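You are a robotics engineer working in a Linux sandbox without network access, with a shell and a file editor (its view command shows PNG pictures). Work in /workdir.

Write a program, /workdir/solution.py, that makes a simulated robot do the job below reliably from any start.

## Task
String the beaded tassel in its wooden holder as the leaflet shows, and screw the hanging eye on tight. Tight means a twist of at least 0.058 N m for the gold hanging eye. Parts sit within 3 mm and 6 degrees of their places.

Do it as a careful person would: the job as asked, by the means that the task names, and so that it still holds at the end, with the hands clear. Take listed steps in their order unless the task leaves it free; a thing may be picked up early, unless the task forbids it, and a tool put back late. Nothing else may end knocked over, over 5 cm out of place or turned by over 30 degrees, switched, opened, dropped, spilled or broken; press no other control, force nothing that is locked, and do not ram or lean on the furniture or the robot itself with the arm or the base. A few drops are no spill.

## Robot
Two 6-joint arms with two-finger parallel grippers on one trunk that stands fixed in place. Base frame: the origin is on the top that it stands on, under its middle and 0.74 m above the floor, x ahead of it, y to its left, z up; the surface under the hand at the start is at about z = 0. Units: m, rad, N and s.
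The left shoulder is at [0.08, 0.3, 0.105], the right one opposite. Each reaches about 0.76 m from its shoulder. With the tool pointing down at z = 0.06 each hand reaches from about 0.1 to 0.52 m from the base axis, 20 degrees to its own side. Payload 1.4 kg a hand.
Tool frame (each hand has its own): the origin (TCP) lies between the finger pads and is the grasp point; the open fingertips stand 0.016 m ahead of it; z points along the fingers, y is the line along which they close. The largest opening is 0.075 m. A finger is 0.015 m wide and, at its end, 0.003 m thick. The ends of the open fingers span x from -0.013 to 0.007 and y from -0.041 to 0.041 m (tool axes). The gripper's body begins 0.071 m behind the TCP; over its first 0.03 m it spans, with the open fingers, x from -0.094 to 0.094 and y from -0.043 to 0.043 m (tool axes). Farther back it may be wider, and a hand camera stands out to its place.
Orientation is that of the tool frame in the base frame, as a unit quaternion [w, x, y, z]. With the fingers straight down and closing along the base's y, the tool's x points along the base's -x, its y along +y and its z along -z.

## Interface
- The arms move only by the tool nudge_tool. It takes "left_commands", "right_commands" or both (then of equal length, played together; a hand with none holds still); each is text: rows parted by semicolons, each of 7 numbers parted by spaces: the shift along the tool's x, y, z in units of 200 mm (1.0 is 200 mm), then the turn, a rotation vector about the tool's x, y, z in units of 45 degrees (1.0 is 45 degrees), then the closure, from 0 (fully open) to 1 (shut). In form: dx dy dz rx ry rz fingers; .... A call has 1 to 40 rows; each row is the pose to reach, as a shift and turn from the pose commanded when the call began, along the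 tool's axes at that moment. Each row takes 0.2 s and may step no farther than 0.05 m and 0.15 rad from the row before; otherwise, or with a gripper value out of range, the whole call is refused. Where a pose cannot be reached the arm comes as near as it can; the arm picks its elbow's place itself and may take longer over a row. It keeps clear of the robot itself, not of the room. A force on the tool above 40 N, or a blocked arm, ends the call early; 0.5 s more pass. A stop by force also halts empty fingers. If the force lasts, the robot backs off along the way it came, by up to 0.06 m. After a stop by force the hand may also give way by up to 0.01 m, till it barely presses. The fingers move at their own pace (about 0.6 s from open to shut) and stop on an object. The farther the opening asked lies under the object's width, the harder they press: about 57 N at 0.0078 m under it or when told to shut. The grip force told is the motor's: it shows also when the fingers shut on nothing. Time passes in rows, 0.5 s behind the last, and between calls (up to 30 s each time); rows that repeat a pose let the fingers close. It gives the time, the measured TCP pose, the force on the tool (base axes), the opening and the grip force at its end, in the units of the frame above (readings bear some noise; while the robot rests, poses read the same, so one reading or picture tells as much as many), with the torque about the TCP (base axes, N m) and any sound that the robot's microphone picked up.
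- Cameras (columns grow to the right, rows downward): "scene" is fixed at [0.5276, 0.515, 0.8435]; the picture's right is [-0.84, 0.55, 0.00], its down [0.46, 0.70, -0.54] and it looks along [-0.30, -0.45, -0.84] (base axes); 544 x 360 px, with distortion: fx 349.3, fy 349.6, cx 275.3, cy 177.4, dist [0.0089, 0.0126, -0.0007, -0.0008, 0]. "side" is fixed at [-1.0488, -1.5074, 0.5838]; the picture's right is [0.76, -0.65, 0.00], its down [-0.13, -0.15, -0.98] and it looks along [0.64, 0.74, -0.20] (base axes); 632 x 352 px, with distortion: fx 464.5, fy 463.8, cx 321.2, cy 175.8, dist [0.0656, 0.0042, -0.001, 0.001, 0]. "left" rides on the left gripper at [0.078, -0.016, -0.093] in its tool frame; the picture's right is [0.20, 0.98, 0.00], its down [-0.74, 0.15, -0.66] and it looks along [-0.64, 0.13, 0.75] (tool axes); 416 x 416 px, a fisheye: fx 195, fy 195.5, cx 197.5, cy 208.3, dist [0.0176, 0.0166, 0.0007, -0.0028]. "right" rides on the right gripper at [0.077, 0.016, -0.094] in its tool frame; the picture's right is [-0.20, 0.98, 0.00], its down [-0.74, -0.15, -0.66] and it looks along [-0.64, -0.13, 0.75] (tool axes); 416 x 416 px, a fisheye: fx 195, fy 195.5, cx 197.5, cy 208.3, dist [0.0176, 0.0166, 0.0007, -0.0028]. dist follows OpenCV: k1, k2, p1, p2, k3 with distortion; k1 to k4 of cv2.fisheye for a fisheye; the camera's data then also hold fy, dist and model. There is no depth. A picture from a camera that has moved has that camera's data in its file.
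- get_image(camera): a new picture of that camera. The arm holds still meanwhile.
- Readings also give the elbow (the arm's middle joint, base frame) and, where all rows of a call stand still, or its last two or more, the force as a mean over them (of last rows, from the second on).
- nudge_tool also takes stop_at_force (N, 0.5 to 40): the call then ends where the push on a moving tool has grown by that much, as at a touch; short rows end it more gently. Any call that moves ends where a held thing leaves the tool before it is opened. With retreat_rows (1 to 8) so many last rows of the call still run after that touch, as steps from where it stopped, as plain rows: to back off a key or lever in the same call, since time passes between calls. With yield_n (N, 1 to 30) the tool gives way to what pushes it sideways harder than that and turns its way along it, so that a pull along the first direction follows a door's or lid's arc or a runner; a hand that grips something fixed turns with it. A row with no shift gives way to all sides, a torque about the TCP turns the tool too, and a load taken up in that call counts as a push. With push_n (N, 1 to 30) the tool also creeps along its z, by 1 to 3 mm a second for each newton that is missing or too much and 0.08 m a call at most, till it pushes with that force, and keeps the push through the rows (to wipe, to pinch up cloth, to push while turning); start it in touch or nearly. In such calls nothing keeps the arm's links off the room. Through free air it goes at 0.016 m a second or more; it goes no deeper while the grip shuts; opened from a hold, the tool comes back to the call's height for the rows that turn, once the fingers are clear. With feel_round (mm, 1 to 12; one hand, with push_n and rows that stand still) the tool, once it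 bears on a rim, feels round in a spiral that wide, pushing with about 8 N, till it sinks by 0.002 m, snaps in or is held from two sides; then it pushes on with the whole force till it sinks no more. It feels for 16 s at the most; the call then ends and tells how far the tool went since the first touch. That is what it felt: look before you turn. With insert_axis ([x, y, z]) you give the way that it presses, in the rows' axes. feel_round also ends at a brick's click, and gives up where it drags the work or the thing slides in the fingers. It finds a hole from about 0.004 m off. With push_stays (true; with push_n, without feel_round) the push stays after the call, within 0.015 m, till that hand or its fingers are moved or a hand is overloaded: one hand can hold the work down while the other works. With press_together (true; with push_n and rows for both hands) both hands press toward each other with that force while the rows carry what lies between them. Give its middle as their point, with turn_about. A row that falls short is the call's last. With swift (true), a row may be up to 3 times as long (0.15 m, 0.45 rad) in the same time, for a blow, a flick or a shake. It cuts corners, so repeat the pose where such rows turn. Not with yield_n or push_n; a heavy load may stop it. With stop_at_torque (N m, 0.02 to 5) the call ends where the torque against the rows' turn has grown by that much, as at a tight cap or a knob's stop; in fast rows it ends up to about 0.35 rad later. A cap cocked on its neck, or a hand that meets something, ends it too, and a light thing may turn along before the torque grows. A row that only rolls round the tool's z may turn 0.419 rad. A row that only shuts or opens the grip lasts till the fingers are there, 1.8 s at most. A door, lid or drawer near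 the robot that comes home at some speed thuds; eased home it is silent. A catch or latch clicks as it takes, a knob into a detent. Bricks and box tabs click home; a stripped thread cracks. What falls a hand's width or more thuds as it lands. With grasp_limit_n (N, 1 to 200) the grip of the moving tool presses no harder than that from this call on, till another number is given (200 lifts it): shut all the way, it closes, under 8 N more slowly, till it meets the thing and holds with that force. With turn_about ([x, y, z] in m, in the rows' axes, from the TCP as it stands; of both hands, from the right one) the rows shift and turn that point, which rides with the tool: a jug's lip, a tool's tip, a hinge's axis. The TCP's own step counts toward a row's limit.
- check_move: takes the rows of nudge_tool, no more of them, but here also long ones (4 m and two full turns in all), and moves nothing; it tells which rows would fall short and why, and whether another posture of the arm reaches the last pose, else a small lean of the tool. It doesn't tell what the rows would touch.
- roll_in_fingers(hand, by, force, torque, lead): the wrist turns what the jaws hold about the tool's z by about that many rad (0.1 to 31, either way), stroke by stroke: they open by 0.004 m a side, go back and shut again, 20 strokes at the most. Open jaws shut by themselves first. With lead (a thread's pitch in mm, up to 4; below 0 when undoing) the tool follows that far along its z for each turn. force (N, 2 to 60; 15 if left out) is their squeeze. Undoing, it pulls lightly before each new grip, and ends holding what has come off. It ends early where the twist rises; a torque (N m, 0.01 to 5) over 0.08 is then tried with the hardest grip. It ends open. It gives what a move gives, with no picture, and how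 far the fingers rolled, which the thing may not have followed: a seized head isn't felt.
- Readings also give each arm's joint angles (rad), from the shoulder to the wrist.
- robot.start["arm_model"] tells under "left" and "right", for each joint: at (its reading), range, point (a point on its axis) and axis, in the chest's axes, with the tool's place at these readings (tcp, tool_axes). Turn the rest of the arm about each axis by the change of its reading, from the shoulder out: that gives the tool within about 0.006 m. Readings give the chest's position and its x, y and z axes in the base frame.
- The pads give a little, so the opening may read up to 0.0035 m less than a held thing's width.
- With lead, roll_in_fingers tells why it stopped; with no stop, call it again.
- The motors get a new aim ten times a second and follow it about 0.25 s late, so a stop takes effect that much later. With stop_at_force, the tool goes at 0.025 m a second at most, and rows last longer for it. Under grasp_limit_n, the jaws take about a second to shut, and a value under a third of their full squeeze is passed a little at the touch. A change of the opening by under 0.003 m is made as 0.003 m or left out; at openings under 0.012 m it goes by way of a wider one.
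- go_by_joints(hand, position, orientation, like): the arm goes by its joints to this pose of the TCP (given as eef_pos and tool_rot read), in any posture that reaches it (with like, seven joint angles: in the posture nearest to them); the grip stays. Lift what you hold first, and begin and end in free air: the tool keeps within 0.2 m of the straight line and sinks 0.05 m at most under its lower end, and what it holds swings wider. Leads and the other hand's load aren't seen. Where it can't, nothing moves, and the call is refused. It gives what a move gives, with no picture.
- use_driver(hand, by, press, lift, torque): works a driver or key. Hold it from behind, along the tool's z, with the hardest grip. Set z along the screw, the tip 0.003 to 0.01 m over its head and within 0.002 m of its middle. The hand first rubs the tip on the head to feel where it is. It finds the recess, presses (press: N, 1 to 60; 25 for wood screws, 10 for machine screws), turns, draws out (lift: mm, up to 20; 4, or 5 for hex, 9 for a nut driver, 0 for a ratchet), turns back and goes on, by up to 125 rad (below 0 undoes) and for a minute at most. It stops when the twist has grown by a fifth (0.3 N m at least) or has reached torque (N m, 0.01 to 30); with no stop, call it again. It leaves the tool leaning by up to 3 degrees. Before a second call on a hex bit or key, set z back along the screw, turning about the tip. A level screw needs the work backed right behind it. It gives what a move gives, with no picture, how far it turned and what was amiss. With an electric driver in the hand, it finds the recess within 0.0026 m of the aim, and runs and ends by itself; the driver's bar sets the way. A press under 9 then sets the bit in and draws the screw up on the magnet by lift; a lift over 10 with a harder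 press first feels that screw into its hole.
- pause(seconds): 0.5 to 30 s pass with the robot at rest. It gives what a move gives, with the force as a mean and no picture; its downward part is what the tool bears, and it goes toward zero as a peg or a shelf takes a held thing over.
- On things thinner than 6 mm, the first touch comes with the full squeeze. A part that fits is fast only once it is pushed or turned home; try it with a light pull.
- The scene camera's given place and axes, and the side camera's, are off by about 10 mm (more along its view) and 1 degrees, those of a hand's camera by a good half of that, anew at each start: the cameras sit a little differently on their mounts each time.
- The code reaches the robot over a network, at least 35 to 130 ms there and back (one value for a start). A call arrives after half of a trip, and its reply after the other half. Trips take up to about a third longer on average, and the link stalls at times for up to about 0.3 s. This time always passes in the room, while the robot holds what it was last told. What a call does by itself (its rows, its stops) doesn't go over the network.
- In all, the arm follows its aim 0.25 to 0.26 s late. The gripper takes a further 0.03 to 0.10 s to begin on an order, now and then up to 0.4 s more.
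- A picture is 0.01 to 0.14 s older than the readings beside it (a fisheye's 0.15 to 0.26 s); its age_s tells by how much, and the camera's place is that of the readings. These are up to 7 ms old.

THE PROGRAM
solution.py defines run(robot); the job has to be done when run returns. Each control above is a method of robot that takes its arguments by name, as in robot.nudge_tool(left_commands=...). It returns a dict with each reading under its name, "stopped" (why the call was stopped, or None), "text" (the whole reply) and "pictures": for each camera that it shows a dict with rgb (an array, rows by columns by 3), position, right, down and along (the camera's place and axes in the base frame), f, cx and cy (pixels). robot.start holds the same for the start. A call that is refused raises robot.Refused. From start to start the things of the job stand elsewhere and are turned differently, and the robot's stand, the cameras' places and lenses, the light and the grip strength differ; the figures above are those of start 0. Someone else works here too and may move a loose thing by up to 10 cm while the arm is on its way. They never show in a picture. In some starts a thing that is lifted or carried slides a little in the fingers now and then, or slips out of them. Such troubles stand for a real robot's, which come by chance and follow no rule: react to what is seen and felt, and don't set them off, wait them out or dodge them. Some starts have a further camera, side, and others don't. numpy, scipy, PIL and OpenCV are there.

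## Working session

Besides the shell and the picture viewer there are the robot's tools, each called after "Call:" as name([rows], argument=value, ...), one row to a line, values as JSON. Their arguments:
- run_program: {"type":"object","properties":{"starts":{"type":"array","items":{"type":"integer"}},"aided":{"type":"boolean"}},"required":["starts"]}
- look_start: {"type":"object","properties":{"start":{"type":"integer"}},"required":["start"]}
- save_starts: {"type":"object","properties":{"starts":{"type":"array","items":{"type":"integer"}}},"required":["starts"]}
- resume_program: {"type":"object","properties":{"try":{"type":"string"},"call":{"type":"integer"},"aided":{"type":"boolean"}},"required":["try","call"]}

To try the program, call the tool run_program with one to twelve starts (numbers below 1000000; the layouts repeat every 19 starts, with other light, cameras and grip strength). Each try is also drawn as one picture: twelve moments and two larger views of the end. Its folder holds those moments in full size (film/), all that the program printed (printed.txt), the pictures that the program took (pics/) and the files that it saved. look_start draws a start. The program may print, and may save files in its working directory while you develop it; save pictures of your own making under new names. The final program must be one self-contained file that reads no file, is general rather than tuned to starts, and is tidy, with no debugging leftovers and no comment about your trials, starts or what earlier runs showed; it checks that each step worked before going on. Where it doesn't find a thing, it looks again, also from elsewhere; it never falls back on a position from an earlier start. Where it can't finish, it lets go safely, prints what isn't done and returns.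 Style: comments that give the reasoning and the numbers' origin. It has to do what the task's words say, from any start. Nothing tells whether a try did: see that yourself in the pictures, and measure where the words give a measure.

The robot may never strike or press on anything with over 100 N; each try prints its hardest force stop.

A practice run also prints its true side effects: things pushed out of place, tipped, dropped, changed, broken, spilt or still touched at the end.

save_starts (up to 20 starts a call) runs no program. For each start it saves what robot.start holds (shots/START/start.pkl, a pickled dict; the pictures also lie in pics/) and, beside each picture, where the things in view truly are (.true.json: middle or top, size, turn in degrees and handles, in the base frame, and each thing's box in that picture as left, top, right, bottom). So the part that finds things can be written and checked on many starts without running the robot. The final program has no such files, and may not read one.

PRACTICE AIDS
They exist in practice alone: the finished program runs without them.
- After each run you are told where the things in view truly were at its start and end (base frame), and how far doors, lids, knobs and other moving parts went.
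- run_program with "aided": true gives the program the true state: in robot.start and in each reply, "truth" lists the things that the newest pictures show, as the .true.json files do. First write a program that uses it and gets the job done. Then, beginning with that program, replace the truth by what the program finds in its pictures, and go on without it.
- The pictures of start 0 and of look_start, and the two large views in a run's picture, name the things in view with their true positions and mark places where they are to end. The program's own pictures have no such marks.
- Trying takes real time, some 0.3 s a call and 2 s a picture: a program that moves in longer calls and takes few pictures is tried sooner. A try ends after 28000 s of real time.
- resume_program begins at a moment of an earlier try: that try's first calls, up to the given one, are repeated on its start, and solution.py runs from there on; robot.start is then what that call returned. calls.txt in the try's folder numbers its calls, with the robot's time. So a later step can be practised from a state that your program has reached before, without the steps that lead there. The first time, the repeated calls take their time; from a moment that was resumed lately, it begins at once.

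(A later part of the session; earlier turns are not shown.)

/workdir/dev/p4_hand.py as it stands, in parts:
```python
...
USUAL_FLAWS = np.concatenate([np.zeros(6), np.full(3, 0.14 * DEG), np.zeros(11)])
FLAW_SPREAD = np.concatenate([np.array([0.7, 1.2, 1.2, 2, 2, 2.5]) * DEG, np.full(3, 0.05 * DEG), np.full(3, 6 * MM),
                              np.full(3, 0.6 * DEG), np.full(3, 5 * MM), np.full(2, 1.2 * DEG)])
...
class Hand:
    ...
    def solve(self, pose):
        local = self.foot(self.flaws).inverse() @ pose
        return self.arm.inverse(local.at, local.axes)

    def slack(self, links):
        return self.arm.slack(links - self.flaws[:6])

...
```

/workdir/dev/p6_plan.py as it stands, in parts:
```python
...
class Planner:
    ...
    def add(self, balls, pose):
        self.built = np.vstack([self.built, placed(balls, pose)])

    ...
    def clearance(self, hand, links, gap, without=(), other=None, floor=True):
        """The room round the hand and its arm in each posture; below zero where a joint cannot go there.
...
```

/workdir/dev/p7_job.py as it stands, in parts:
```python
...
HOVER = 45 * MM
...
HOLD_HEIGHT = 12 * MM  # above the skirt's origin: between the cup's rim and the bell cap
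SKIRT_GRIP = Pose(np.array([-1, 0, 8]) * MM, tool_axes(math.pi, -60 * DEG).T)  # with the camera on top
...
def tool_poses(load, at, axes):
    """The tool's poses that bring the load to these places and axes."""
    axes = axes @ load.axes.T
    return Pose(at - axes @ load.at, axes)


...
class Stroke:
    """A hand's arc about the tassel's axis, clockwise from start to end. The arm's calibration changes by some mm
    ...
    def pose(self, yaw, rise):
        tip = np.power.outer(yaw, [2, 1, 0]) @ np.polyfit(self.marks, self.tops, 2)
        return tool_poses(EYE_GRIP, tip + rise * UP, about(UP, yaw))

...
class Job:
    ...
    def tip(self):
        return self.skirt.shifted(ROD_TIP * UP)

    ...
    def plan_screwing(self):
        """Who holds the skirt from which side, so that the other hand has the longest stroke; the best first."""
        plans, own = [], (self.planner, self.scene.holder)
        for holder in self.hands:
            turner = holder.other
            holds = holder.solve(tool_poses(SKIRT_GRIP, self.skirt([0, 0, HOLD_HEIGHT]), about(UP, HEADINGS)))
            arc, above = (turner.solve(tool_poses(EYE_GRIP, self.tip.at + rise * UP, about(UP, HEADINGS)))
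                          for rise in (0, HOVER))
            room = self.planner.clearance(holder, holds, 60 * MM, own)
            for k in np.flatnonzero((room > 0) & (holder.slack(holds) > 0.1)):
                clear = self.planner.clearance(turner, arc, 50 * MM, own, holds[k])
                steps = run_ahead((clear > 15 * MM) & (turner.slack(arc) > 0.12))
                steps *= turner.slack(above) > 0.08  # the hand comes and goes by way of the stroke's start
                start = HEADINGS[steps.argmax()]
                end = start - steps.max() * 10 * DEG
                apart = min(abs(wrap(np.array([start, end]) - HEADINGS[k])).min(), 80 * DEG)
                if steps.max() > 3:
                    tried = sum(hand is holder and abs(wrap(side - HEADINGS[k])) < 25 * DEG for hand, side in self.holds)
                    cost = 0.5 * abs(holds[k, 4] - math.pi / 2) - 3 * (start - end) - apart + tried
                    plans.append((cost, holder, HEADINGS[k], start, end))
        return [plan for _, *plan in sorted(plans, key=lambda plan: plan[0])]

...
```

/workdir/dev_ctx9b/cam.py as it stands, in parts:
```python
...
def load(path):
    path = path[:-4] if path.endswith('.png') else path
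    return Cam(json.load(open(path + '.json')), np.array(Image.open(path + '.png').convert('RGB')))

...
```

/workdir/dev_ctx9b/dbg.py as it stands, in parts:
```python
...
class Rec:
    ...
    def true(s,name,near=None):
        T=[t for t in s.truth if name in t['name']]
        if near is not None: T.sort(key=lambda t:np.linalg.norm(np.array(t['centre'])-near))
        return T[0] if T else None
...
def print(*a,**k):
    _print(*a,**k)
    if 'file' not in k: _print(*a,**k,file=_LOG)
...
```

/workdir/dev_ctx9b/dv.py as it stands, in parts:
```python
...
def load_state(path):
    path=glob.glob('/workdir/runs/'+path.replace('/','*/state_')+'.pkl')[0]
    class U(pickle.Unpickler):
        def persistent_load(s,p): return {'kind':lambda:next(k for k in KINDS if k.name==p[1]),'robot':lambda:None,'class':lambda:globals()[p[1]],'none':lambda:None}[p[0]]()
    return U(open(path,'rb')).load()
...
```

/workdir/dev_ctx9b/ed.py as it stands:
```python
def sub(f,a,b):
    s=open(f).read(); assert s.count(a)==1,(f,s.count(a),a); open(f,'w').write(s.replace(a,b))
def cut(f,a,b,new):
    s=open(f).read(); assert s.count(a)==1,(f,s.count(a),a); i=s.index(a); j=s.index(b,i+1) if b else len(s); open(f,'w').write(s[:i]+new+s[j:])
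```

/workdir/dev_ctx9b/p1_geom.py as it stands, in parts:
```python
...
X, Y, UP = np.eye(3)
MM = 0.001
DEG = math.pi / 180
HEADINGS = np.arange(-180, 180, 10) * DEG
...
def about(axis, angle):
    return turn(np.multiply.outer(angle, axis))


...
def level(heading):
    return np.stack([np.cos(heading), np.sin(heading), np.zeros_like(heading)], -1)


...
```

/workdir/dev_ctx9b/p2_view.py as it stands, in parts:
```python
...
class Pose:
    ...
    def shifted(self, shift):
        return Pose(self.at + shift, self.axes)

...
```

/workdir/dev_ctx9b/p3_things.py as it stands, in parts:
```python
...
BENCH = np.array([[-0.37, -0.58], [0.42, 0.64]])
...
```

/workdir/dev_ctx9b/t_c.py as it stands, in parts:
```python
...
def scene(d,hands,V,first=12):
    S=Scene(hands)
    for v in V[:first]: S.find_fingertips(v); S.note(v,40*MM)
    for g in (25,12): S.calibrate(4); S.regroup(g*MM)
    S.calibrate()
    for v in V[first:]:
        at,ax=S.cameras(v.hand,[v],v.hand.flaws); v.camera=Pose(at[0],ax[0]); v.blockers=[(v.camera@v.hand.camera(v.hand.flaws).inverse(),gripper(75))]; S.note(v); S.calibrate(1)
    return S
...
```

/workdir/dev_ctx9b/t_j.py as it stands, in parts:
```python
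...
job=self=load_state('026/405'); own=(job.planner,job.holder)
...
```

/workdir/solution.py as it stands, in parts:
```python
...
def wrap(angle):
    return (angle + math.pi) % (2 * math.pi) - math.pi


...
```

View /workdir/v/a.png

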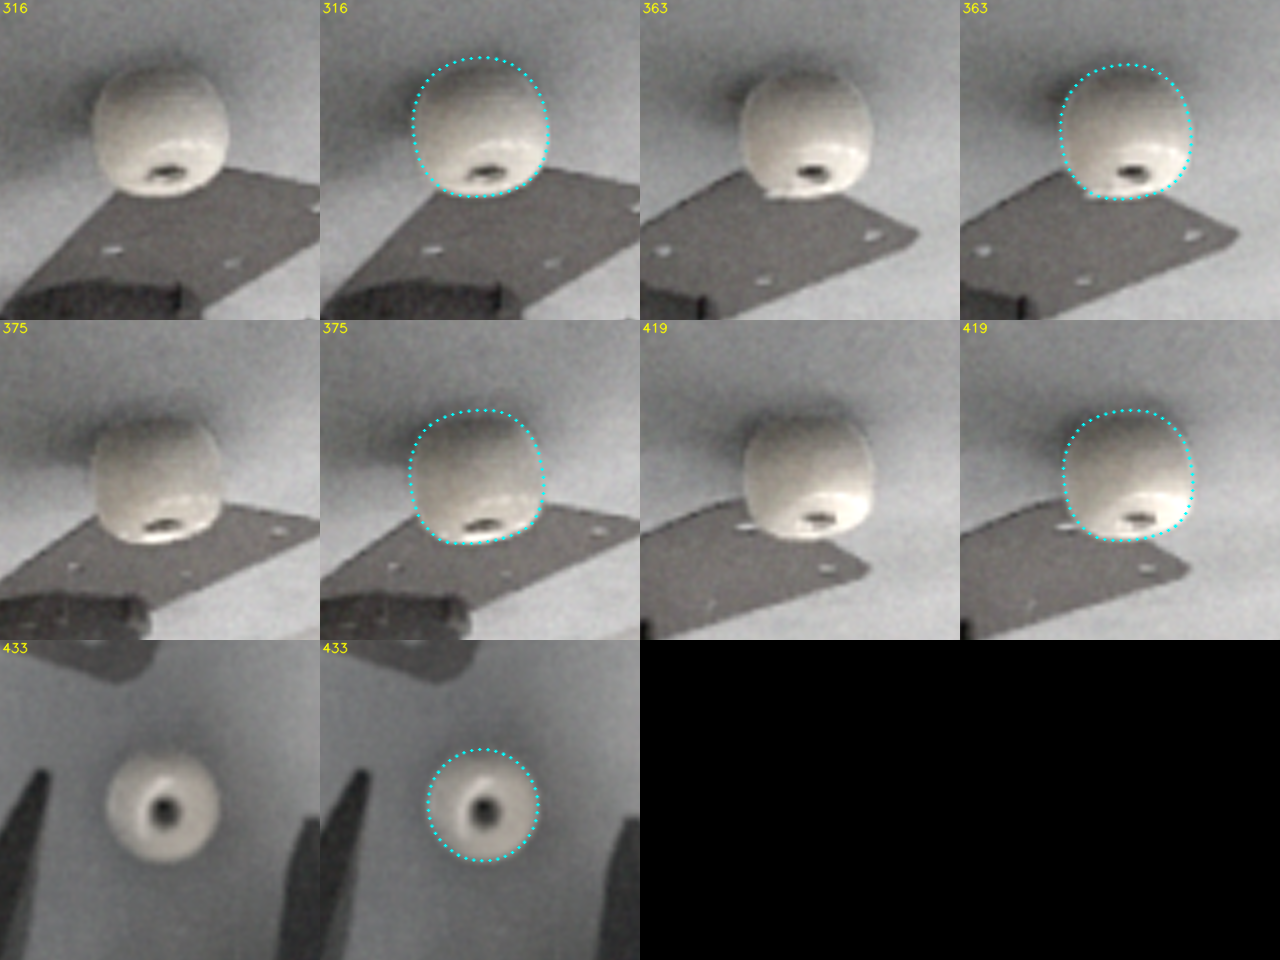

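```bash
cd /workdir/dev; ls ../runs/060_start122/ | head -30; cat > t_x.py <<'EOF'
from dv import *
import re
P=set()
for f in glob.glob('/workdir/shots/*/pics/*scene.true.json'):
    T=json.load(open(f)); T=T if isinstance(T,list) else T.get('things') or T.get('truth')
    for t in T:
        if 'holder' in t['name']: P.add(tuple(np.round(t.get('centre') or t.get('top'),3)[:2]))
print(sorted(map(lambda p:(float(p[0]),float(p[1])),P)))
EOF
python3 t_x.py
```

```text
calls.txt
film
film.png
log.pkl
log.txt
pics
printed.txt
solution.py
state_0.pkl
state_108.pkl
state_163.pkl
state_203.pkl
state_243.pkl
state_286.pkl
state_30.pkl
state_483.pkl
state_523.pkl
state_654.pkl
state_679.pkl
state_68.pkl
[]
```

```bash
cd /workdir/dev; find /workdir -name "*.true.json" | head -3; find /workdir -name "*.true.json" | wc -l; f=$(find /workdir -name "*scene*.true.json" | head -1); head -c 600 $f
```

```text
/workdir/shots/3/pics/000_side.true.json
/workdir/shots/3/pics/000_scene.true.json
/workdir/shots/3/pics/000_right.true.json
76
{"time_s": 0.0, "things": [{"name": "red tassel skirt", "centre": [0.234, 0.039, 0.099], "size": [0.036, 0.036, 0.198], "yaw": -72.0, "tilt": 0, "foot_top_z": [0.0, 0.198], "box": [240, 181, 261, 270]}, {"name": "gold bell cap", "centre": [0.318, 0.077, 0.008], "size": [0.04, 0.04, 0.016], "yaw": -23.0, "tilt": 0, "foot_top_z": [0.0, 0.016], "box": [193, 239, 215, 258]}, {"name": "red cord mould", "centre": [0.467, 0.021, 0.012], "size": [0.036, 0.036, 0.024], "yaw": 167.0, "tilt": 0, "foot_top_z": [0.0, 0.024], "box": [166, 185, 185, 202]}, {"name": "gold spacer ring", "centre": [0.363, -0.30
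```

```bash
cd /workdir/dev; cat > t_x.py <<'EOF'
from dv import *
P={}
for f in glob.glob('/workdir/shots/*/pics/*.true.json'):
    for t in json.load(open(f))['things']:
        if 'holder' in t['name'] or 'stand' in t['name']: P[int(f.split('/')[3])]=t['centre'][:2]
print(P)
print({t['name'] for t in json.load(open('/workdir/shots/3/pics/000_scene.true.json'))['things']})
import re
H={}
for f in sorted(glob.glob('/workdir/runs/0[3-6]*/state_*.pkl')):
    run=f.split('/')[3]; s=int(run.split('start')[1].split('_')[0]); n=int(f.split('_')[-1][:-4])
    if n>H.get(s%19,(0,))[0] or H.get(s%19,(0,''))[1]!=run: 
        if H.get(s%19,(0,''))[1]!=run or n>H[s%19][0]: H[s%19]=(n,run)
print(H)
EOF
python3 t_x.py
```

```text
{}
{'gold bell cap', 'gold hanging eye', 'gold spacer ring', 'green bead', 'black bead', 'red cord mould', 'beaded tassel leaflet', 'white bead', 'red tassel skirt'}
{1: (442, '050_start39'), 2: (458, '060_start116'), 3: (758, '056_start41'), 4: (164, '056_start42'), 5: (532, '056_start43'), 6: (477, '060_start120'), 10: (459, '041_start10'), 11: (612, '056_start49'), 12: (607, '056_start50'), 13: (498, '050_start32'), 14: (499, '052_start109'), 15: (441, '050_start34'), 16: (505, '050_start35'), 17: (476, '050_start36'), 7: (632, '056_start45'), 8: (679, '060_start122'), 9: (677, '058_start47'), 0: (437, '050_start38'), 18: (595, '060_start113')}
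```

```bash
cd /workdir/dev; cat > t_x.py <<'EOF'
from dv import *
H={1: (442, '050_start39'), 2: (458, '060_start116'), 3: (758, '056_start41'), 4: (164, '056_start42'), 5: (532, '056_start43'), 6: (477, '060_start120'), 10: (459, '041_start10'), 11: (612, '056_start49'), 12: (607, '056_start50'), 13: (498, '050_start32'), 14: (499, '052_start109'), 15: (441, '050_start34'), 16: (505, '050_start35'), 17: (476, '050_start36'), 7: (632, '056_start45'), 8: (679, '060_start122'), 9: (677, '058_start47'), 0: (437, '050_start38'), 18: (595, '060_start113')}
rng=np.random.default_rng(0)
for lay,(n,run) in sorted(H.items()):
    try: job=load_state(f'{run}/{n}')
    except Exception as e: print(lay,'ERR',e); continue
    job.holds=[]; job.scene.bench=job.scene.holder.pose.at[:2]+BENCH
    s0=job.skirt; h0=job.scene.holder.pose
    out=[]
    for t in range(4):
        d=np.append(rng.normal(0,0.008,2)*(t>0),0); job.skirt=s0.shifted(d); job.scene.holder.pose=h0.shifted(d)
        plans=job.plan_screwing()
        if not plans: out.append('NONE'); continue
        holder,heading,start,end=plans[0]; hand=holder.other
        st=Stroke(hand,start,end,job.tip.at,None)
        hov=hand.solve(st.pose(start,HOVER))
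        g=tool_poses(SKIRT_GRIP,job.skirt([0,0,HOLD_HEIGHT]),about(UP,heading))
        pre=holder.solve(g.shifted(0.02*UP-0.045*level(heading)))
        out.append('%s %d %d arc%d n%d hov%.2f pre%.2f'%(holder.name[0],heading/DEG,start/DEG,round((start-end)/DEG),len(plans),hand.slack(hov),holder.slack(pre)))
    print(lay,(s0.at[:2]*1e3).round(),' | '.join(out))
EOF
python3 t_x.py
```

```text
0 [317.  53.] l -119 100 arc110 n6 hov0.61 pre0.08 | l -119 100 arc110 n6 hov0.60 pre0.06 | l -119 100 arc110 n6 hov0.62 pre0.09 | l -119 100 arc110 n5 hov0.61 pre0.03
1 [313. 150.] l -110 110 arc110 n5 hov0.39 pre0.06 | l -110 110 arc110 n6 hov0.43 pre0.07 | l -100 119 arc110 n7 hov0.11 pre0.28 | l -110 110 arc110 n6 hov0.48 pre0.10
2 [254.   0.] l -110 110 arc110 n3 hov0.46 pre0.47 | l -110 110 arc110 n2 hov0.47 pre0.49 | l -110 110 arc110 n3 hov0.47 pre0.49 | l -110 110 arc110 n3 hov0.47 pre0.47
3 [317. -53.] r 119 10 arc110 n6 hov0.08 pre0.12 | r 110 0 arc110 n6 hov0.47 pre0.38 | l -130 90 arc110 n6 hov0.51 pre0.03 | r 110 0 arc110 n6 hov0.48 pre0.41
4 [328.  -5.] r 119 10 arc110 n5 hov0.26 pre0.24 | r 119 10 arc110 n6 hov0.28 pre0.24 | r 119 10 arc110 n5 hov0.23 pre0.25 | l -119 100 arc110 n6 hov0.50 pre0.14
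5 [314.  48.] l -119 100 arc110 n5 hov0.60 pre0.13 | l -119 100 arc110 n3 hov0.60 pre0.07 | l -119 100 arc110 n3 hov0.60 pre0.13 | l -119 100 arc110 n3 hov0.61 pre0.05
6 [319. 155.] l -110 110 arc110 n5 hov0.31 pre0.06 | l -110 110 arc110 n5 hov0.33 pre0.09 | l -110 110 arc100 n5 hov0.28 pre0.05 | r 130 20 arc110 n7 hov0.33 pre0.24
7 [260.  -0.] r 110 0 arc110 n8 hov0.39 pre0.47 | l -110 110 arc110 n8 hov0.44 pre0.43 | l -110 110 arc110 n8 hov0.43 pre0.42 | r 110 0 arc110 n7 hov0.46 pre0.47
8 [307. 150.] l -110 110 arc110 n5 hov0.41 pre0.13 | l -110 110 arc100 n5 hov0.26 pre0.08 | l -110 110 arc110 n6 hov0.45 pre0.18 | l -119 100 arc100 n5 hov0.64 pre-0.04
9 [272. -97.] r 110 0 arc110 n7 hov0.16 pre0.26 | r 110 0 arc110 n5 hov0.19 pre0.19 | r 90 -20 arc110 n8 hov0.68 pre0.48 | r 110 0 arc110 n6 hov0.22 pre0.32Traceback (most recent call last):
  File "/workdir/dev/t_x.py", line 7, in <module>
    job.holds=[]; job.scene.bench=job.scene.holder.pose.at[:2]+BENCH
                                  ^^^^^^^^^^^^^^^^
AttributeError: 'Scene' object has no attribute 'holder'
```

```bash
cd /workdir/dev; cat > t_x.py <<'EOF'
from dv import *
H={1: (442, '050_start39'), 2: (458, '060_start116'), 3: (758, '056_start41'), 4: (164, '056_start42'), 5: (532, '056_start43'), 6: (477, '060_start120'), 10: (459, '041_start10'), 11: (612, '056_start49'), 12: (607, '056_start50'), 13: (498, '050_start32'), 14: (499, '052_start109'), 15: (441, '050_start34'), 16: (505, '050_start35'), 17: (476, '050_start36'), 7: (632, '056_start45'), 8: (679, '060_start122'), 9: (677, '058_start47'), 0: (437, '050_start38'), 18: (595, '060_start113')}
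rng=np.random.default_rng(0)
for lay,(n,run) in sorted(H.items()):
    job=load_state(f'{run}/{n}')
    if not hasattr(job.scene,'holder') or job.skirt is None: continue
    job.holds=[]; job.scene.bench=job.scene.holder.pose.at[:2]+BENCH
    s0=job.skirt; h0=job.scene.holder.pose
    N=[];A=[]
    for t in range(12):
        d=np.append(rng.normal(0,0.008,2),0); job.skirt=s0.shifted(d); job.scene.holder.pose=h0.shifted(d)
        for h in job.hands: h.flaws=USUAL_FLAWS+rng.normal(0,1,len(USUAL_FLAWS))*FLAW_SPREAD*0.8
        plans=job.plan_screwing()
        ok=[]
        for holder,heading,start,end in plans:
            g=tool_poses(SKIRT_GRIP,job.skirt([0,0,HOLD_HEIGHT]),about(UP,heading))
            pre=holder.solve(g.shifted(0.02*UP-0.045*level(heading)))
            if holder.slack(pre)>0.05: ok.append((start-end)/DEG)
        N.append((len(plans),len(ok))); A.append(round(ok[0]) if ok else 0)
    print(lay,(s0.at[:2]*1e3).round(),' '.join('%d/%d'%n for n in N),A)
EOF
python3 t_x.py
```

```text
0 [317.  53.] 7/6 4/4 6/5 6/5 5/5 5/5 6/5 6/5 7/6 6/6 6/5 6/5 [110, 110, 110, 110, 110, 110, 110, 110, 110, 110, 110, 110]
1 [313. 150.] 6/5 6/5 6/5 6/5 6/5 7/6 7/6 6/5 7/6 7/6 5/4 5/4 [100, 110, 110, 110, 110, 110, 100, 110, 110, 110, 110, 110]
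2 [254.   0.] 3/3 3/3 3/3 4/4 3/3 3/3 4/4 4/4 3/3 4/4 4/4 3/3 [110, 110, 110, 110, 110, 110, 110, 110, 110, 110, 110, 110]
3 [317. -53.] 7/6 6/5 6/5 5/5 6/5 7/5 6/4 6/5 7/5 6/5 6/5 6/5 [110, 110, 110, 110, 110, 110, 110, 110, 110, 110, 110, 110]
4 [328.  -5.] 3/3 6/4 3/2 6/4 6/4 6/5 4/2 3/2 5/3 6/4 6/4 4/3 [110, 110, 110, 110, 110, 110, 110, 110, 110, 110, 110, 110]
5 [314.  48.] 6/5 3/3 6/5 6/5 6/5 6/5 6/5 5/4 4/3 6/5 5/4 5/4 [110, 110, 110, 110, 110, 110, 110, 110, 110, 110, 110, 110]
6 [319. 155.] 5/5 5/4 7/6 5/4 5/4 6/5 6/5 4/4 5/5 5/4 5/4 6/5 [100, 100, 110, 100, 100, 110, 100, 100, 110, 100, 100, 110]
7 [260.  -0.] 7/6 8/6 8/6 8/7 8/6 8/6 8/6 8/6 8/6 8/6 8/6 8/6 [110, 110, 110, 110, 110, 110, 110, 110, 110, 110, 110, 110]
8 [307. 150.] 5/4 6/5 6/5 5/4 4/4 6/5 5/4 5/4 6/5 6/5 5/4 5/4 [110, 110, 110, 100, 100, 100, 110, 100, 110, 110, 100, 110]
9 [272. -97.] 8/6 7/6 5/4 8/6 8/6 7/6 7/6 8/6 8/6 8/6 8/6 6/5 [110, 110, 110, 110, 110, 110, 110, 110, 110, 110, 110, 110]
11 [301. -51.] 7/5 8/6 6/6 7/6 6/6 7/6 7/5 7/6 7/6 6/5 6/5 6/5 [110, 110, 110, 110, 110, 110, 110, 110, 110, 110, 110, 110]
12 [319.  49.] 3/3 3/3 3/3 3/3 3/3 2/2 2/2 2/2 2/2 3/3 3/3 3/3 [110, 110, 110, 110, 110, 110, 100, 110, 110, 110, 110, 110]
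13 [312.  48.] 3/3 3/3 2/2 3/3 3/3 3/3 3/3 2/2 3/3 2/2 2/2 3/3 [110, 110, 110, 110, 110, 110, 110, 110, 110, 110, 110, 110]
14 [308.  49.] 6/6 5/5 6/6 4/4 5/5 5/5 6/6 6/6 4/4 6/6 5/5 5/5 [110, 110, 110, 110, 110, 110, 110, 110, 110, 110, 110, 110]
15 [276.  50.] 7/5 7/5 7/5 7/5 7/5 7/5 7/5 8/6 7/5 7/6 6/5 6/5 [110, 110, 110, 110, 110, 110, 110, 110, 110, 110, 110, 110]
16 [272.   2.] 7/6 8/6 8/6 8/6 6/6 7/6 7/6 8/6 8/6 7/6 6/6 8/6 [110, 110, 110, 110, 110, 110, 110, 110, 110, 110, 110, 110]
17 [311. -51.] 6/5 6/5 5/4 4/4 6/5 5/4 6/5 6/5 5/4 6/5 5/5 6/5 [110, 110, 110, 110, 110, 110, 110, 110, 110, 110, 110, 110]
18 [310.  53.] 3/3 4/4 2/2 4/4 3/3 3/3 4/4 5/4 4/4 5/4 4/4 4/4 [110, 110, 110, 110, 110, 110, 110, 110, 110, 110, 110, 110]
```

```bash
cd /workdir/dev; cat > t_x.py <<'EOF'
from dv import *
H={2: (458, '060_start116'), 12: (607, '056_start50'), 13: (498, '050_start32'), 18: (595, '060_start113'), 14: (499, '052_start109')}
for lay,(n,run) in sorted(H.items()):
    job=load_state(f'{run}/{n}')
    job.holds=[]; job.scene.bench=job.scene.holder.pose.at[:2]+BENCH
    own=(job.planner,job.scene.holder)
    print(lay,'things',[(t.kind.name,(t.pose.at[:2]*1e3).round(),round(t.worth,1)) for t in job.scene.things if not t.gone and t.worth>0.6],'leaflet',(job.scene.leaflet.points[:4,:2]*1e3).round().tolist())
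    for holder in job.hands:
        holds = holder.solve(tool_poses(SKIRT_GRIP, job.skirt([0, 0, HOLD_HEIGHT]), about(UP, HEADINGS)))
        room = job.planner.clearance(holder, holds, 60 * MM, own)
        lf=job.scene.leaflet; job.scene.leaflet=None
        room2 = job.planner.clearance(holder, holds, 60 * MM, own); job.scene.leaflet=lf
        sl=holder.slack(holds)
        print('  ',holder.name,' '.join('%d:%.0f/%.0f(%.2f)'%(round(HEADINGS[k]/DEG),room[k]/MM,room2[k]/MM,sl[k]) for k in np.flatnonzero(sl>0)))
EOF
python3 t_x.py
```

```text
2 things [('wooden holder', array([256.,  -0.]), np.float64(8.4))] leaflet [[410.0, -219.0], [440.0, 209.0], [600.0, -233.0], [630.0, 196.0]]
   left -140:-37/15(0.19) -130:-17/15(0.49) -120:11/15(0.48) -110:15/15(0.16) -10:-3/-3(0.02) 0:6/6(0.36) 10:13/13(0.51) 20:15/15(0.41) 30:15/15(0.13)
   right -30:15/15(0.16) -20:15/15(0.42) -10:13/13(0.51) 0:6/6(0.45) 10:13/13(0.10) 110:15/15(0.10) 120:-4/15(0.47) 130:-30/15(0.51) 140:-47/15(0.27) 150:-59/-2(0.02)
12 things [('wooden holder', array([320.,  49.]), np.float64(11.0)), ('gold hanging eye', array([ 300., -172.]), np.float64(6.6)), ('red cord mould', array([ 259., -314.]), np.float64(0.7))] leaflet [[566.0, -259.0], [434.0, 149.0], [747.0, -201.0], [614.0, 208.0]]
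   left -130:-49/15(0.06) -120:-27/15(0.35) -110:-8/15(0.45) -100:10/15(0.36) -90:-3/-3(0.01) 10:15/15(0.14) 20:15/15(0.49) 30:15/15(0.44) 40:15/15(0.14)
   right -30:15/15(0.08) -20:15/15(0.46) -10:15/15(0.36) 0:-3/-3(0.02) 110:15/15(0.16) 120:15/15(0.47) 130:-15/15(0.37)
13 things [('wooden holder', array([310.,  48.]), np.float64(7.6))] leaflet [[457.0, -60.0], [473.0, 370.0], [647.0, -66.0], [662.0, 363.0]]
   left -130:-44/15(0.19) -120:-22/15(0.48) -110:7/15(0.52) -100:15/15(0.23) 10:15/15(0.31) 20:15/15(0.47) 30:15/15(0.45) 40:15/15(0.18)
   right -30:15/15(0.06) -20:15/15(0.44) -10:15/15(0.36) 0:-2/-2(0.02) 110:15/15(0.15) 120:-18/15(0.47) 130:-46/15(0.37)
14 things [('wooden holder', array([307.,  49.]), np.float64(7.8))] leaflet [[512.0, -84.0], [468.0, 344.0], [701.0, -64.0], [656.0, 364.0]]
   left -130:-19/15(0.15) -120:1/15(0.44) -110:15/15(0.52) -100:15/15(0.27) 10:15/15(0.28) 20:15/15(0.48) 30:15/15(0.44) 40:15/15(0.16)
   right -30:15/15(0.07) -20:15/15(0.44) -10:15/15(0.41) 0:15/15(0.06) 110:15/15(0.13) 120:15/15(0.48) 130:7/15(0.45) 140:-14/15(0.07)
18 things [('wooden holder', array([312.,  52.]), np.float64(10.0))] leaflet [[497.0, -299.0], [453.0, 129.0], [686.0, -279.0], [641.0, 149.0]]
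   left -130:-8/15(0.12) -120:10/15(0.40) -110:15/15(0.47) -100:15/15(0.27) 10:15/15(0.29) 20:15/15(0.53) 30:15/15(0.46) 40:15/15(0.18)
   right -30:15/15(0.06) -20:15/15(0.43) -10:15/15(0.43) 0:15/15(0.08) 110:15/15(0.10) 120:-0/15(0.45) 130:-31/15(0.46) 140:-53/15(0.07)
```

```bash
cd /workdir/dev; ./mkfinal.sh; cp /workdir/solution.py /workdir/solution_061.py.bak; rm -rf /workdir/dev_ctx10a; mkdir /workdir/dev_ctx10a; cp *.py *.sh /workdir/dev_ctx10a
```

```text
1904 lines 100540 chars
LONG 1749 tried = sum(hand is holder and abs(wrap(side - HEADINGS[k])) < 25 * DEG for hand, side in 
UNDEFINED set()
```

```bash
cd /workdir/dev; cat > /tmp/e.py <<'EOF'
from ed import *
f = 'p7_job.py'
sub(f, '''tried = sum(hand is holder and abs(wrap(side - HEADINGS[k])) < 25 * DEG for hand, side in self.holds)''',
 '''tried = sum(abs(wrap(side - HEADINGS[k])) < 25 * DEG for hand, side in self.holds if hand is holder)''')
EOF
PYTHONPATH=.:$PYTHONPATH python3 /tmp/e.py; ./mkfinal.sh; cp /workdir/solution.py /workdir/solution_061.py.bak; cp *.py /workdir/dev_ctx10a
```

```text
1904 lines 100539 chars
UNDEFINED set()
```

Call:
run_program(starts=[136,137,138,139,140,141,142,143,144,145,146,147])

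```text
start 136: the program ran to its end; ended at 985 s after 707 calls; force stops 0; side effects: none; picture: runs/061_start136/film.png
truly, at the start (base frame, m): red tassel skirt middle [0.234, 0.039, 0.099], turned -72.0 degrees; gold bell cap middle [0.318, 0.077, 0.008], turned -23.0 degrees; red cord mould middle [0.467, 0.021, 0.012], turned 167.0 degrees; gold spacer ring middle [0.363, -0.305, 0.005], turned 135.0 degrees; green bead middle [0.291, -0.216, 0.011], turned 116.0 degrees; gold spacer ring middle [0.141, 0.104, 0.005], turned -139.0 degrees; white bead middle [0.248, -0.113, 0.009], turned 59.0 degrees; black bead middle [0.176, 0.16, 0.008], turned 9.0 degrees; gold hanging eye middle [0.403, -0.189, 0.009], turned -119.0 degrees; beaded tassel leaflet middle [0.648, -0.071, 0.133], turned -91.0 degrees
truly, at the end (base frame, m): red tassel skirt middle [0.318, -0.05, 0.107], turned -102.0 degrees; gold bell cap middle [0.318, -0.051, 0.094], turned -44.0 degrees; red cord mould middle [0.318, -0.051, 0.114], turned 178.0 degrees; gold spacer ring middle [0.318, -0.05, 0.16], turned 165.0 degrees; green bead middle [0.318, -0.05, 0.145], turned 125.0 degrees; gold spacer ring middle [0.318, -0.05, 0.13], turned 170.0 degrees; white bead middle [0.318, -0.05, 0.174], turned 52.0 degrees; black bead middle [0.318, -0.051, 0.19], turned -42.0 degrees; gold hanging eye middle [0.318, -0.05, 0.214], turned -49.0 degrees
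Setback: the red cord mould slipped out of the right hand
The tassel is strung and its eye is tight.

start 137: the program ran to its end; ended at 1213 s after 970 calls; force stops 0; side effects: none; picture: runs/061_start137/film.png
truly, at the start (base frame, m): red tassel skirt middle [0.437, -0.162, 0.099], turned 138.0 degrees; gold bell cap middle [0.254, 0.146, 0.008], turned 66.0 degrees; red cord mould middle [0.15, -0.049, 0.012], turned 171.0 degrees; gold spacer ring middle [0.393, -0.301, 0.005], turned -31.0 degrees; green bead middle [0.313, 0.254, 0.011], turned 133.0 degrees; gold spacer ring middle [0.333, 0.17, 0.005], turned 31.0 degrees; white bead middle [0.366, -0.24, 0.009], turned -1.0 degrees; black bead middle [0.178, 0.258, 0.008], turned -153.0 degrees; gold hanging eye middle [0.398, -0.094, 0.009], turned -76.0 degrees; beaded tassel leaflet middle [0.646, -0.051, 0.133], turned -90.0 degrees
truly, at the end (base frame, m): red tassel skirt middle [0.318, 0.001, 0.107], turned 172.0 degrees; gold bell cap middle [0.317, 0.001, 0.094], turned 48.0 degrees; red cord mould middle [0.317, 0.001, 0.114], turned 156.0 degrees; gold spacer ring middle [0.317, 0.001, 0.16], turned 21.0 degrees; green bead middle [0.317, 0.001, 0.145], turned 102.0 degrees; gold spacer ring middle [0.317, 0.001, 0.13], turned 29.0 degrees; white bead middle [0.317, 0.001, 0.174], turned 41.0 degrees; black bead middle [0.317, 0.001, 0.19], turned 173.0 degrees; gold hanging eye middle [0.318, 0.001, 0.214], turned 54.0 degrees
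Setback: the green bead could not be taken
Setback: the left arm stopped: stopped in row 1 (left hand): the held thing left the tool; the commanded pose is now the measured one
The tassel is strung and its eye is tight.

start 138: the program ran to its end; ended at 919 s after 700 calls; force stops 0; side effects: none; picture: runs/061_start138/film.png
truly, at the start (base frame, m): red tassel skirt middle [0.399, 0.217, 0.099], turned 129.0 degrees; gold bell cap middle [0.371, -0.137, 0.008], turned -166.0 degrees; red cord mould middle [0.093, -0.154, 0.012], turned -34.0 degrees; gold spacer ring middle [0.238, -0.272, 0.005], turned -168.0 degrees; green bead middle [0.249, -0.06, 0.011], turned 8.0 degrees; gold spacer ring middle [0.232, 0.112, 0.005], turned -47.0 degrees; white bead middle [0.24, -0.134, 0.009], turned -167.0 degrees; black bead middle [0.503, 0.339, 0.008], turned 63.0 degrees; gold hanging eye middle [0.414, 0.003, 0.009], turned 170.0 degrees; beaded tassel leaflet middle [0.603, 0.041, 0.133], turned -102.0 degrees
truly, at the end (base frame, m): red tassel skirt middle [0.318, 0.05, 0.107], turned 135.0 degrees; gold bell cap middle [0.318, 0.05, 0.094], turned -147.0 degrees; red cord mould middle [0.317, 0.05, 0.114], turned 26.0 degrees; gold spacer ring middle [0.318, 0.05, 0.13], turned -99.0 degrees; green bead middle [0.318, 0.049, 0.145], turned 37.0 degrees; gold spacer ring middle [0.318, 0.049, 0.16], turned -17.0 degrees; white bead middle [0.318, 0.049, 0.174], turned -119.0 degrees; black bead middle [0.318, 0.049, 0.19], turned 15.0 degrees; gold hanging eye middle [0.318, 0.05, 0.214], turned 70.0 degrees
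The tassel is strung and its eye is tight.

start 139: the program ran to its end; ended at 919 s after 717 calls; force stops 0; side effects: none; picture: runs/061_start139/film.png
truly, at the start (base frame, m): red tassel skirt middle [0.368, -0.008, 0.099], turned 8.0 degrees; gold bell cap middle [0.088, 0.069, 0.008], turned -179.0 degrees; red cord mould middle [0.326, -0.122, 0.012], turned 7.0 degrees; gold spacer ring middle [0.247, 0.178, 0.005], turned -180.0 degrees; green bead middle [0.401, 0.125, 0.011], turned 27.0 degrees; gold spacer ring middle [0.432, 0.438, 0.005], turned 158.0 degrees; white bead middle [0.484, -0.02, 0.009], turned 43.0 degrees; black bead middle [0.263, 0.073, 0.008], turned -79.0 degrees; gold hanging eye middle [0.178, -0.162, 0.009], turned 66.0 degrees; beaded tassel leaflet middle [0.582, 0.284, 0.133], turned -88.0 degrees
truly, at the end (base frame, m): red tassel skirt middle [0.318, 0.15, 0.107], turned 38.0 degrees; gold bell cap middle [0.317, 0.15, 0.094], turned -147.0 degrees; red cord mould middle [0.317, 0.15, 0.114], turned 36.0 degrees; gold spacer ring middle [0.317, 0.15, 0.13], turned 170.0 degrees; green bead middle [0.318, 0.151, 0.145], turned 30.0 degrees; gold spacer ring middle [0.318, 0.15, 0.16], turned 109.0 degrees; white bead middle [0.318, 0.15, 0.174], turned -40.0 degrees; black bead middle [0.318, 0.15, 0.19], turned -102.0 degrees; gold hanging eye middle [0.318, 0.15, 0.214], turned 83.0 degrees; beaded tassel leaflet middle [0.582, 0.284, 0.133], turned -88.0 degrees
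The tassel is strung and its eye is tight.

start 140: the program ran to its end; ended at 958 s after 680 calls; force stops 0; side effects: none; picture: runs/061_start140/film.png
truly, at the start (base frame, m): red tassel skirt middle [0.23, -0.105, 0.099], turned -152.0 degrees; gold bell cap middle [0.315, -0.356, 0.008], turned -17.0 degrees; red cord mould middle [0.177, -0.232, 0.012], turned 102.0 degrees; gold spacer ring middle [0.08, -0.005, 0.005], turned 126.0 degrees; green bead middle [0.276, 0.205, 0.011], turned 73.0 degrees; gold spacer ring middle [0.155, -0.02, 0.005], turned -76.0 degrees; white bead middle [0.429, -0.096, 0.009], turned -9.0 degrees; black bead middle [0.482, 0.258, 0.008], turned 174.0 degrees; gold hanging eye middle [0.27, -0.217, 0.009], turned 93.0 degrees; beaded tassel leaflet middle [0.598, -0.037, 0.133], turned -91.0 degrees
truly, at the end (base frame, m): red tassel skirt middle [0.267, -0.001, 0.107], turned -144.0 degrees; gold bell cap middle [0.268, -0.001, 0.094], turned 54.0 degrees; red cord mould middle [0.268, -0.001, 0.114], turned 119.0 degrees; gold spacer ring middle [0.268, 0.0, 0.16], turned -123.0 degrees; green bead middle [0.268, 0.0, 0.145], turned 46.0 degrees; gold spacer ring middle [0.268, -0.001, 0.13], turned -85.0 degrees; white bead middle [0.268, 0.0, 0.174], turned 25.0 degrees; black bead middle [0.268, 0.0, 0.19], turned 147.0 degrees; gold hanging eye middle [0.268, -0.001, 0.214], turned 69.0 degrees
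The tassel is strung and its eye is tight.

start 141: the program ran to its end; ended at 1434 s after 1172 calls; force stops 0; side effects: none; picture: runs/061_start141/film.png
truly, at the start (base frame, m): red tassel skirt middle [0.299, 0.393, 0.099], turned 120.0 degrees; gold bell cap middle [0.238, 0.279, 0.008], turned -16.0 degrees; red cord mould middle [0.303, 0.29, 0.012], turned -121.0 degrees; gold spacer ring middle [0.237, 0.036, 0.005], turned 97.0 degrees; green bead middle [0.393, 0.342, 0.011], turned 144.0 degrees; gold spacer ring middle [0.282, 0.454, 0.005], turned 69.0 degrees; white bead middle [0.107, 0.18, 0.009], turned -49.0 degrees; black bead middle [0.393, 0.063, 0.008], turned -9.0 degrees; gold hanging eye middle [0.321, 0.012, 0.009], turned -57.0 degrees; beaded tassel leaflet middle [0.579, 0.09, 0.133], turned -95.0 degrees
truly, at the end (base frame, m): red tassel skirt middle [0.317, 0.15, 0.107], turned 58.0 degrees; gold bell cap middle [0.317, 0.15, 0.094], turned -73.0 degrees; red cord mould middle [0.317, 0.15, 0.114], turned -151.0 degrees; gold spacer ring middle [0.317, 0.151, 0.16], turned 117.0 degrees; green bead middle [0.318, 0.151, 0.145], turned 95.0 degrees; gold spacer ring middle [0.318, 0.151, 0.13], turned -20.0 degrees; white bead middle [0.317, 0.15, 0.174], turned -37.0 degrees; black bead middle [0.317, 0.15, 0.19], turned -11.0 degrees; gold hanging eye middle [0.318, 0.15, 0.214], turned -15.0 degrees; beaded tassel leaflet middle [0.579, 0.09, 0.133], turned -95.0 degrees
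Setback: the white bead missed the rod
Setback: the white bead missed the rod
Setback: the white bead missed the rod
The tassel is strung and its eye is tight.

start 142: the program ran to its end; ended at 980 s after 671 calls; force stops 0; side effects: none; picture: runs/061_start142/film.png
truly, at the start (base frame, m): red tassel skirt middle [0.336, 0.253, 0.099], turned 128.0 degrees; gold bell cap middle [0.423, -0.055, 0.008], turned -23.0 degrees; red cord mould middle [0.121, -0.052, 0.012], turned 97.0 degrees; gold spacer ring middle [0.335, -0.007, 0.005], turned -27.0 degrees; green bead middle [0.348, -0.176, 0.011], turned 125.0 degrees; gold spacer ring middle [0.279, 0.138, 0.005], turned -160.0 degrees; white bead middle [0.342, -0.238, 0.009], turned 113.0 degrees; black bead middle [0.207, 0.02, 0.008], turned 28.0 degrees; gold hanging eye middle [0.291, -0.244, 0.009], turned -55.0 degrees; beaded tassel leaflet middle [0.58, -0.117, 0.133], turned -85.0 degrees
truly, at the end (base frame, m): red tassel skirt middle [0.267, -0.1, 0.107], turned 58.0 degrees; gold bell cap middle [0.267, -0.099, 0.094], turned -60.0 degrees; red cord mould middle [0.267, -0.1, 0.114], turned 48.0 degrees; gold spacer ring middle [0.267, -0.1, 0.13], turned -47.0 degrees; green bead middle [0.268, -0.1, 0.145], turned 139.0 degrees; gold spacer ring middle [0.268, -0.1, 0.16], turned 175.0 degrees; white bead middle [0.267, -0.099, 0.174], turned 135.0 degrees; black bead middle [0.267, -0.099, 0.19], turned -2.0 degrees; gold hanging eye middle [0.267, -0.1, 0.214], turned -49.0 degrees; beaded tassel leaflet middle [0.58, -0.117, 0.133], turned -85.0 degrees
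Setback: the gold bell cap slipped out of the right hand
The tassel is strung and its eye is tight.

start 143: the program ran to its end; ended at 942 s after 750 calls; force stops 0; side effects: none; picture: runs/061_start143/film.png
truly, at the start (base frame, m): red tassel skirt middle [0.08, -0.023, 0.099], turned 85.0 degrees; gold bell cap middle [0.399, -0.024, 0.008], turned -17.0 degrees; red cord mould middle [0.336, -0.236, 0.012], turned 163.0 degrees; gold spacer ring middle [0.199, -0.197, 0.005], turned 86.0 degrees; green bead middle [0.297, 0.221, 0.011], turned 159.0 degrees; gold spacer ring middle [0.276, 0.155, 0.005], turned -41.0 degrees; white bead middle [0.197, -0.125, 0.009], turned 27.0 degrees; black bead middle [0.41, 0.316, 0.008], turned 159.0 degrees; gold hanging eye middle [0.488, -0.274, 0.009], turned 83.0 degrees; beaded tassel leaflet middle [0.635, -0.107, 0.133], turned -88.0 degrees
truly, at the end (base frame, m): red tassel skirt middle [0.318, 0.0, 0.107], turned 61.0 degrees; gold bell cap middle [0.318, 0.0, 0.094], turned -34.0 degrees; red cord mould middle [0.318, 0.0, 0.114], turned -155.0 degrees; gold spacer ring middle [0.318, 0.001, 0.16], turned 118.0 degrees; green bead middle [0.318, 0.001, 0.145], turned 135.0 degrees; gold spacer ring middle [0.318, 0.0, 0.13], turned -45.0 degrees; white bead middle [0.318, 0.001, 0.174], turned 54.0 degrees; black bead middle [0.318, 0.001, 0.19], turned 122.0 degrees; gold hanging eye middle [0.318, 0.0, 0.214], turned 61.0 degrees
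The tassel is strung and its eye is tight.

start 144: the program ran to its end; ended at 1008 s after 752 calls; force stops 0; side effects: none; picture: runs/061_start144/film.png
truly, at the start (base frame, m): red tassel skirt middle [0.207, -0.054, 0.099], turned -50.0 degrees; gold bell cap middle [0.372, 0.111, 0.008], turned 14.0 degrees; red cord mould middle [0.296, 0.12, 0.012], turned 41.0 degrees; gold spacer ring middle [0.424, -0.234, 0.005], turned -116.0 degrees; green bead middle [0.22, 0.002, 0.011], turned 174.0 degrees; gold spacer ring middle [0.1, 0.01, 0.005], turned 142.0 degrees; white bead middle [0.421, 0.013, 0.009], turned -50.0 degrees; black bead middle [0.312, 0.303, 0.008], turned 95.0 degrees; gold hanging eye middle [0.453, -0.164, 0.009], turned -7.0 degrees; beaded tassel leaflet middle [0.641, -0.05, 0.133], turned -90.0 degrees
truly, at the end (base frame, m): red tassel skirt middle [0.316, -0.05, 0.107], turned -61.0 degrees; gold bell cap middle [0.316, -0.05, 0.094], turned -17.0 degrees; red cord mould middle [0.316, -0.051, 0.114], turned 22.0 degrees; gold spacer ring middle [0.316, -0.051, 0.13], turned -80.0 degrees; green bead middle [0.316, -0.051, 0.145], turned 159.0 degrees; gold spacer ring middle [0.317, -0.051, 0.16], turned 32.0 degrees; white bead middle [0.316, -0.05, 0.174], turned -43.0 degrees; black bead middle [0.316, -0.05, 0.19], turned 42.0 degrees; gold hanging eye middle [0.316, -0.05, 0.214], turned 94.0 degrees
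Setback: the black bead missed the rod
The tassel is strung and its eye is tight.

start 145: the program ran to its end; ended at 1035 s after 786 calls; force stops 0; side effects: none; picture: runs/061_start145/film.png
truly, at the start (base frame, m): red tassel skirt middle [0.368, 0.339, 0.099], turned -4.0 degrees; gold bell cap middle [0.329, 0.186, 0.008], turned -153.0 degrees; red cord mould middle [0.259, -0.297, 0.012], turned 35.0 degrees; gold spacer ring middle [0.133, 0.136, 0.005], turned -42.0 degrees; green bead middle [0.355, -0.097, 0.011], turned 61.0 degrees; gold spacer ring middle [0.239, 0.155, 0.005], turned 128.0 degrees; white bead middle [0.382, -0.007, 0.009], turned 63.0 degrees; gold hanging eye middle [0.289, -0.17, 0.009], turned -99.0 degrees; beaded tassel leaflet middle [0.581, -0.011, 0.133], turned -71.0 degrees
truly, at the end (base frame, m): red tassel skirt middle [0.318, 0.05, 0.107], turned -67.0 degrees; gold bell cap middle [0.317, 0.05, 0.094], turned 171.0 degrees; red cord mould middle [0.317, 0.05, 0.114], turned 95.0 degrees; gold spacer ring middle [0.317, 0.051, 0.16], turned -76.0 degrees; green bead middle [0.317, 0.051, 0.145], turned 59.0 degrees; gold spacer ring middle [0.318, 0.051, 0.13], turned 114.0 degrees; white bead middle [0.317, 0.051, 0.174], turned 67.0 degrees; black bead middle [0.317, 0.051, 0.19], turned 61.0 degrees; gold hanging eye middle [0.318, 0.05, 0.214], turned -31.0 degrees
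The tassel is strung and its eye is tight.

start 146: the program ran to its end; ended at 1110 s after 818 calls; force stops 0; side effects: none; picture: runs/061_start146/film.png
truly, at the start (base frame, m): red tassel skirt middle [0.313, 0.385, 0.099], turned 164.0 degrees; gold bell cap middle [0.227, 0.246, 0.008], turned 11.0 degrees; red cord mould middle [0.387, -0.032, 0.012], turned -158.0 degrees; gold spacer ring middle [0.083, -0.096, 0.005], turned 37.0 degrees; green bead middle [0.201, 0.173, 0.011], turned -91.0 degrees; gold spacer ring middle [0.358, 0.303, 0.005], turned -137.0 degrees; white bead middle [0.231, 0.055, 0.009], turned -47.0 degrees; black bead middle [0.317, 0.164, 0.008], turned 76.0 degrees; gold hanging eye middle [0.338, -0.126, 0.009], turned -158.0 degrees; beaded tassel leaflet middle [0.561, 0.161, 0.133], turned -91.0 degrees
truly, at the end (base frame, m): red tassel skirt middle [0.317, 0.05, 0.107], turned 99.0 degrees; gold bell cap middle [0.317, 0.05, 0.094], turned -80.0 degrees; red cord mould middle [0.317, 0.05, 0.114], turned -159.0 degrees; gold spacer ring middle [0.317, 0.05, 0.13], turned 96.0 degrees; green bead middle [0.317, 0.049, 0.145], turned -114.0 degrees; gold spacer ring middle [0.317, 0.049, 0.16], turned -155.0 degrees; white bead middle [0.317, 0.049, 0.174], turned -61.0 degrees; black bead middle [0.317, 0.05, 0.19], turned 96.0 degrees; gold hanging eye middle [0.317, 0.05, 0.214], turned 65.0 degrees; beaded tassel leaflet middle [0.561, 0.161, 0.133], turned -91.0 degrees
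Setback: the eye missed the rod's end
Setback: the eye missed the rod's end
Setback: the eye missed the rod's end
The tassel is strung and its eye is tight.

start 147: the program ran to its end; ended at 1055 s after 830 calls; force stops 0; side effects: none; picture: runs/061_start147/film.png
truly, at the start (base frame, m): red tassel skirt middle [0.407, -0.216, 0.099], turned -144.0 degrees; gold bell cap middle [0.284, -0.205, 0.008], turned -17.0 degrees; red cord mould middle [0.403, 0.108, 0.012], turned -16.0 degrees; gold spacer ring middle [0.149, -0.231, 0.005], turned -36.0 degrees; green bead middle [0.184, 0.134, 0.011], turned -12.0 degrees; gold spacer ring middle [0.26, 0.25, 0.005], turned 50.0 degrees; white bead middle [0.271, 0.152, 0.009], turned 103.0 degrees; black bead middle [0.402, 0.175, 0.008], turned -35.0 degrees; gold hanging eye middle [0.311, -0.084, 0.009], turned -95.0 degrees; beaded tassel leaflet middle [0.591, 0.14, 0.133], turned -83.0 degrees
truly, at the end (base frame, m): red tassel skirt middle [0.316, 0.05, 0.107], turned -102.0 degrees; gold bell cap middle [0.316, 0.051, 0.094], turned 30.0 degrees; red cord mould middle [0.315, 0.05, 0.114], turned -22.0 degrees; gold spacer ring middle [0.315, 0.051, 0.16], turned 58.0 degrees; green bead middle [0.315, 0.05, 0.145], turned -16.0 degrees; gold spacer ring middle [0.315, 0.05, 0.13], turned 29.0 degrees; white bead middle [0.315, 0.051, 0.174], turned 99.0 degrees; black bead middle [0.316, 0.05, 0.19], turned 47.0 degrees; gold hanging eye middle [0.316, 0.05, 0.214], turned -167.0 degrees; beaded tassel leaflet middle [0.591, 0.14, 0.133], turned -83.0 degrees
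Setback: the green bead slipped out of the left hand
Setback: the gold hanging eye slipped out of the right hand
The tassel is strung and its eye is tight.
```

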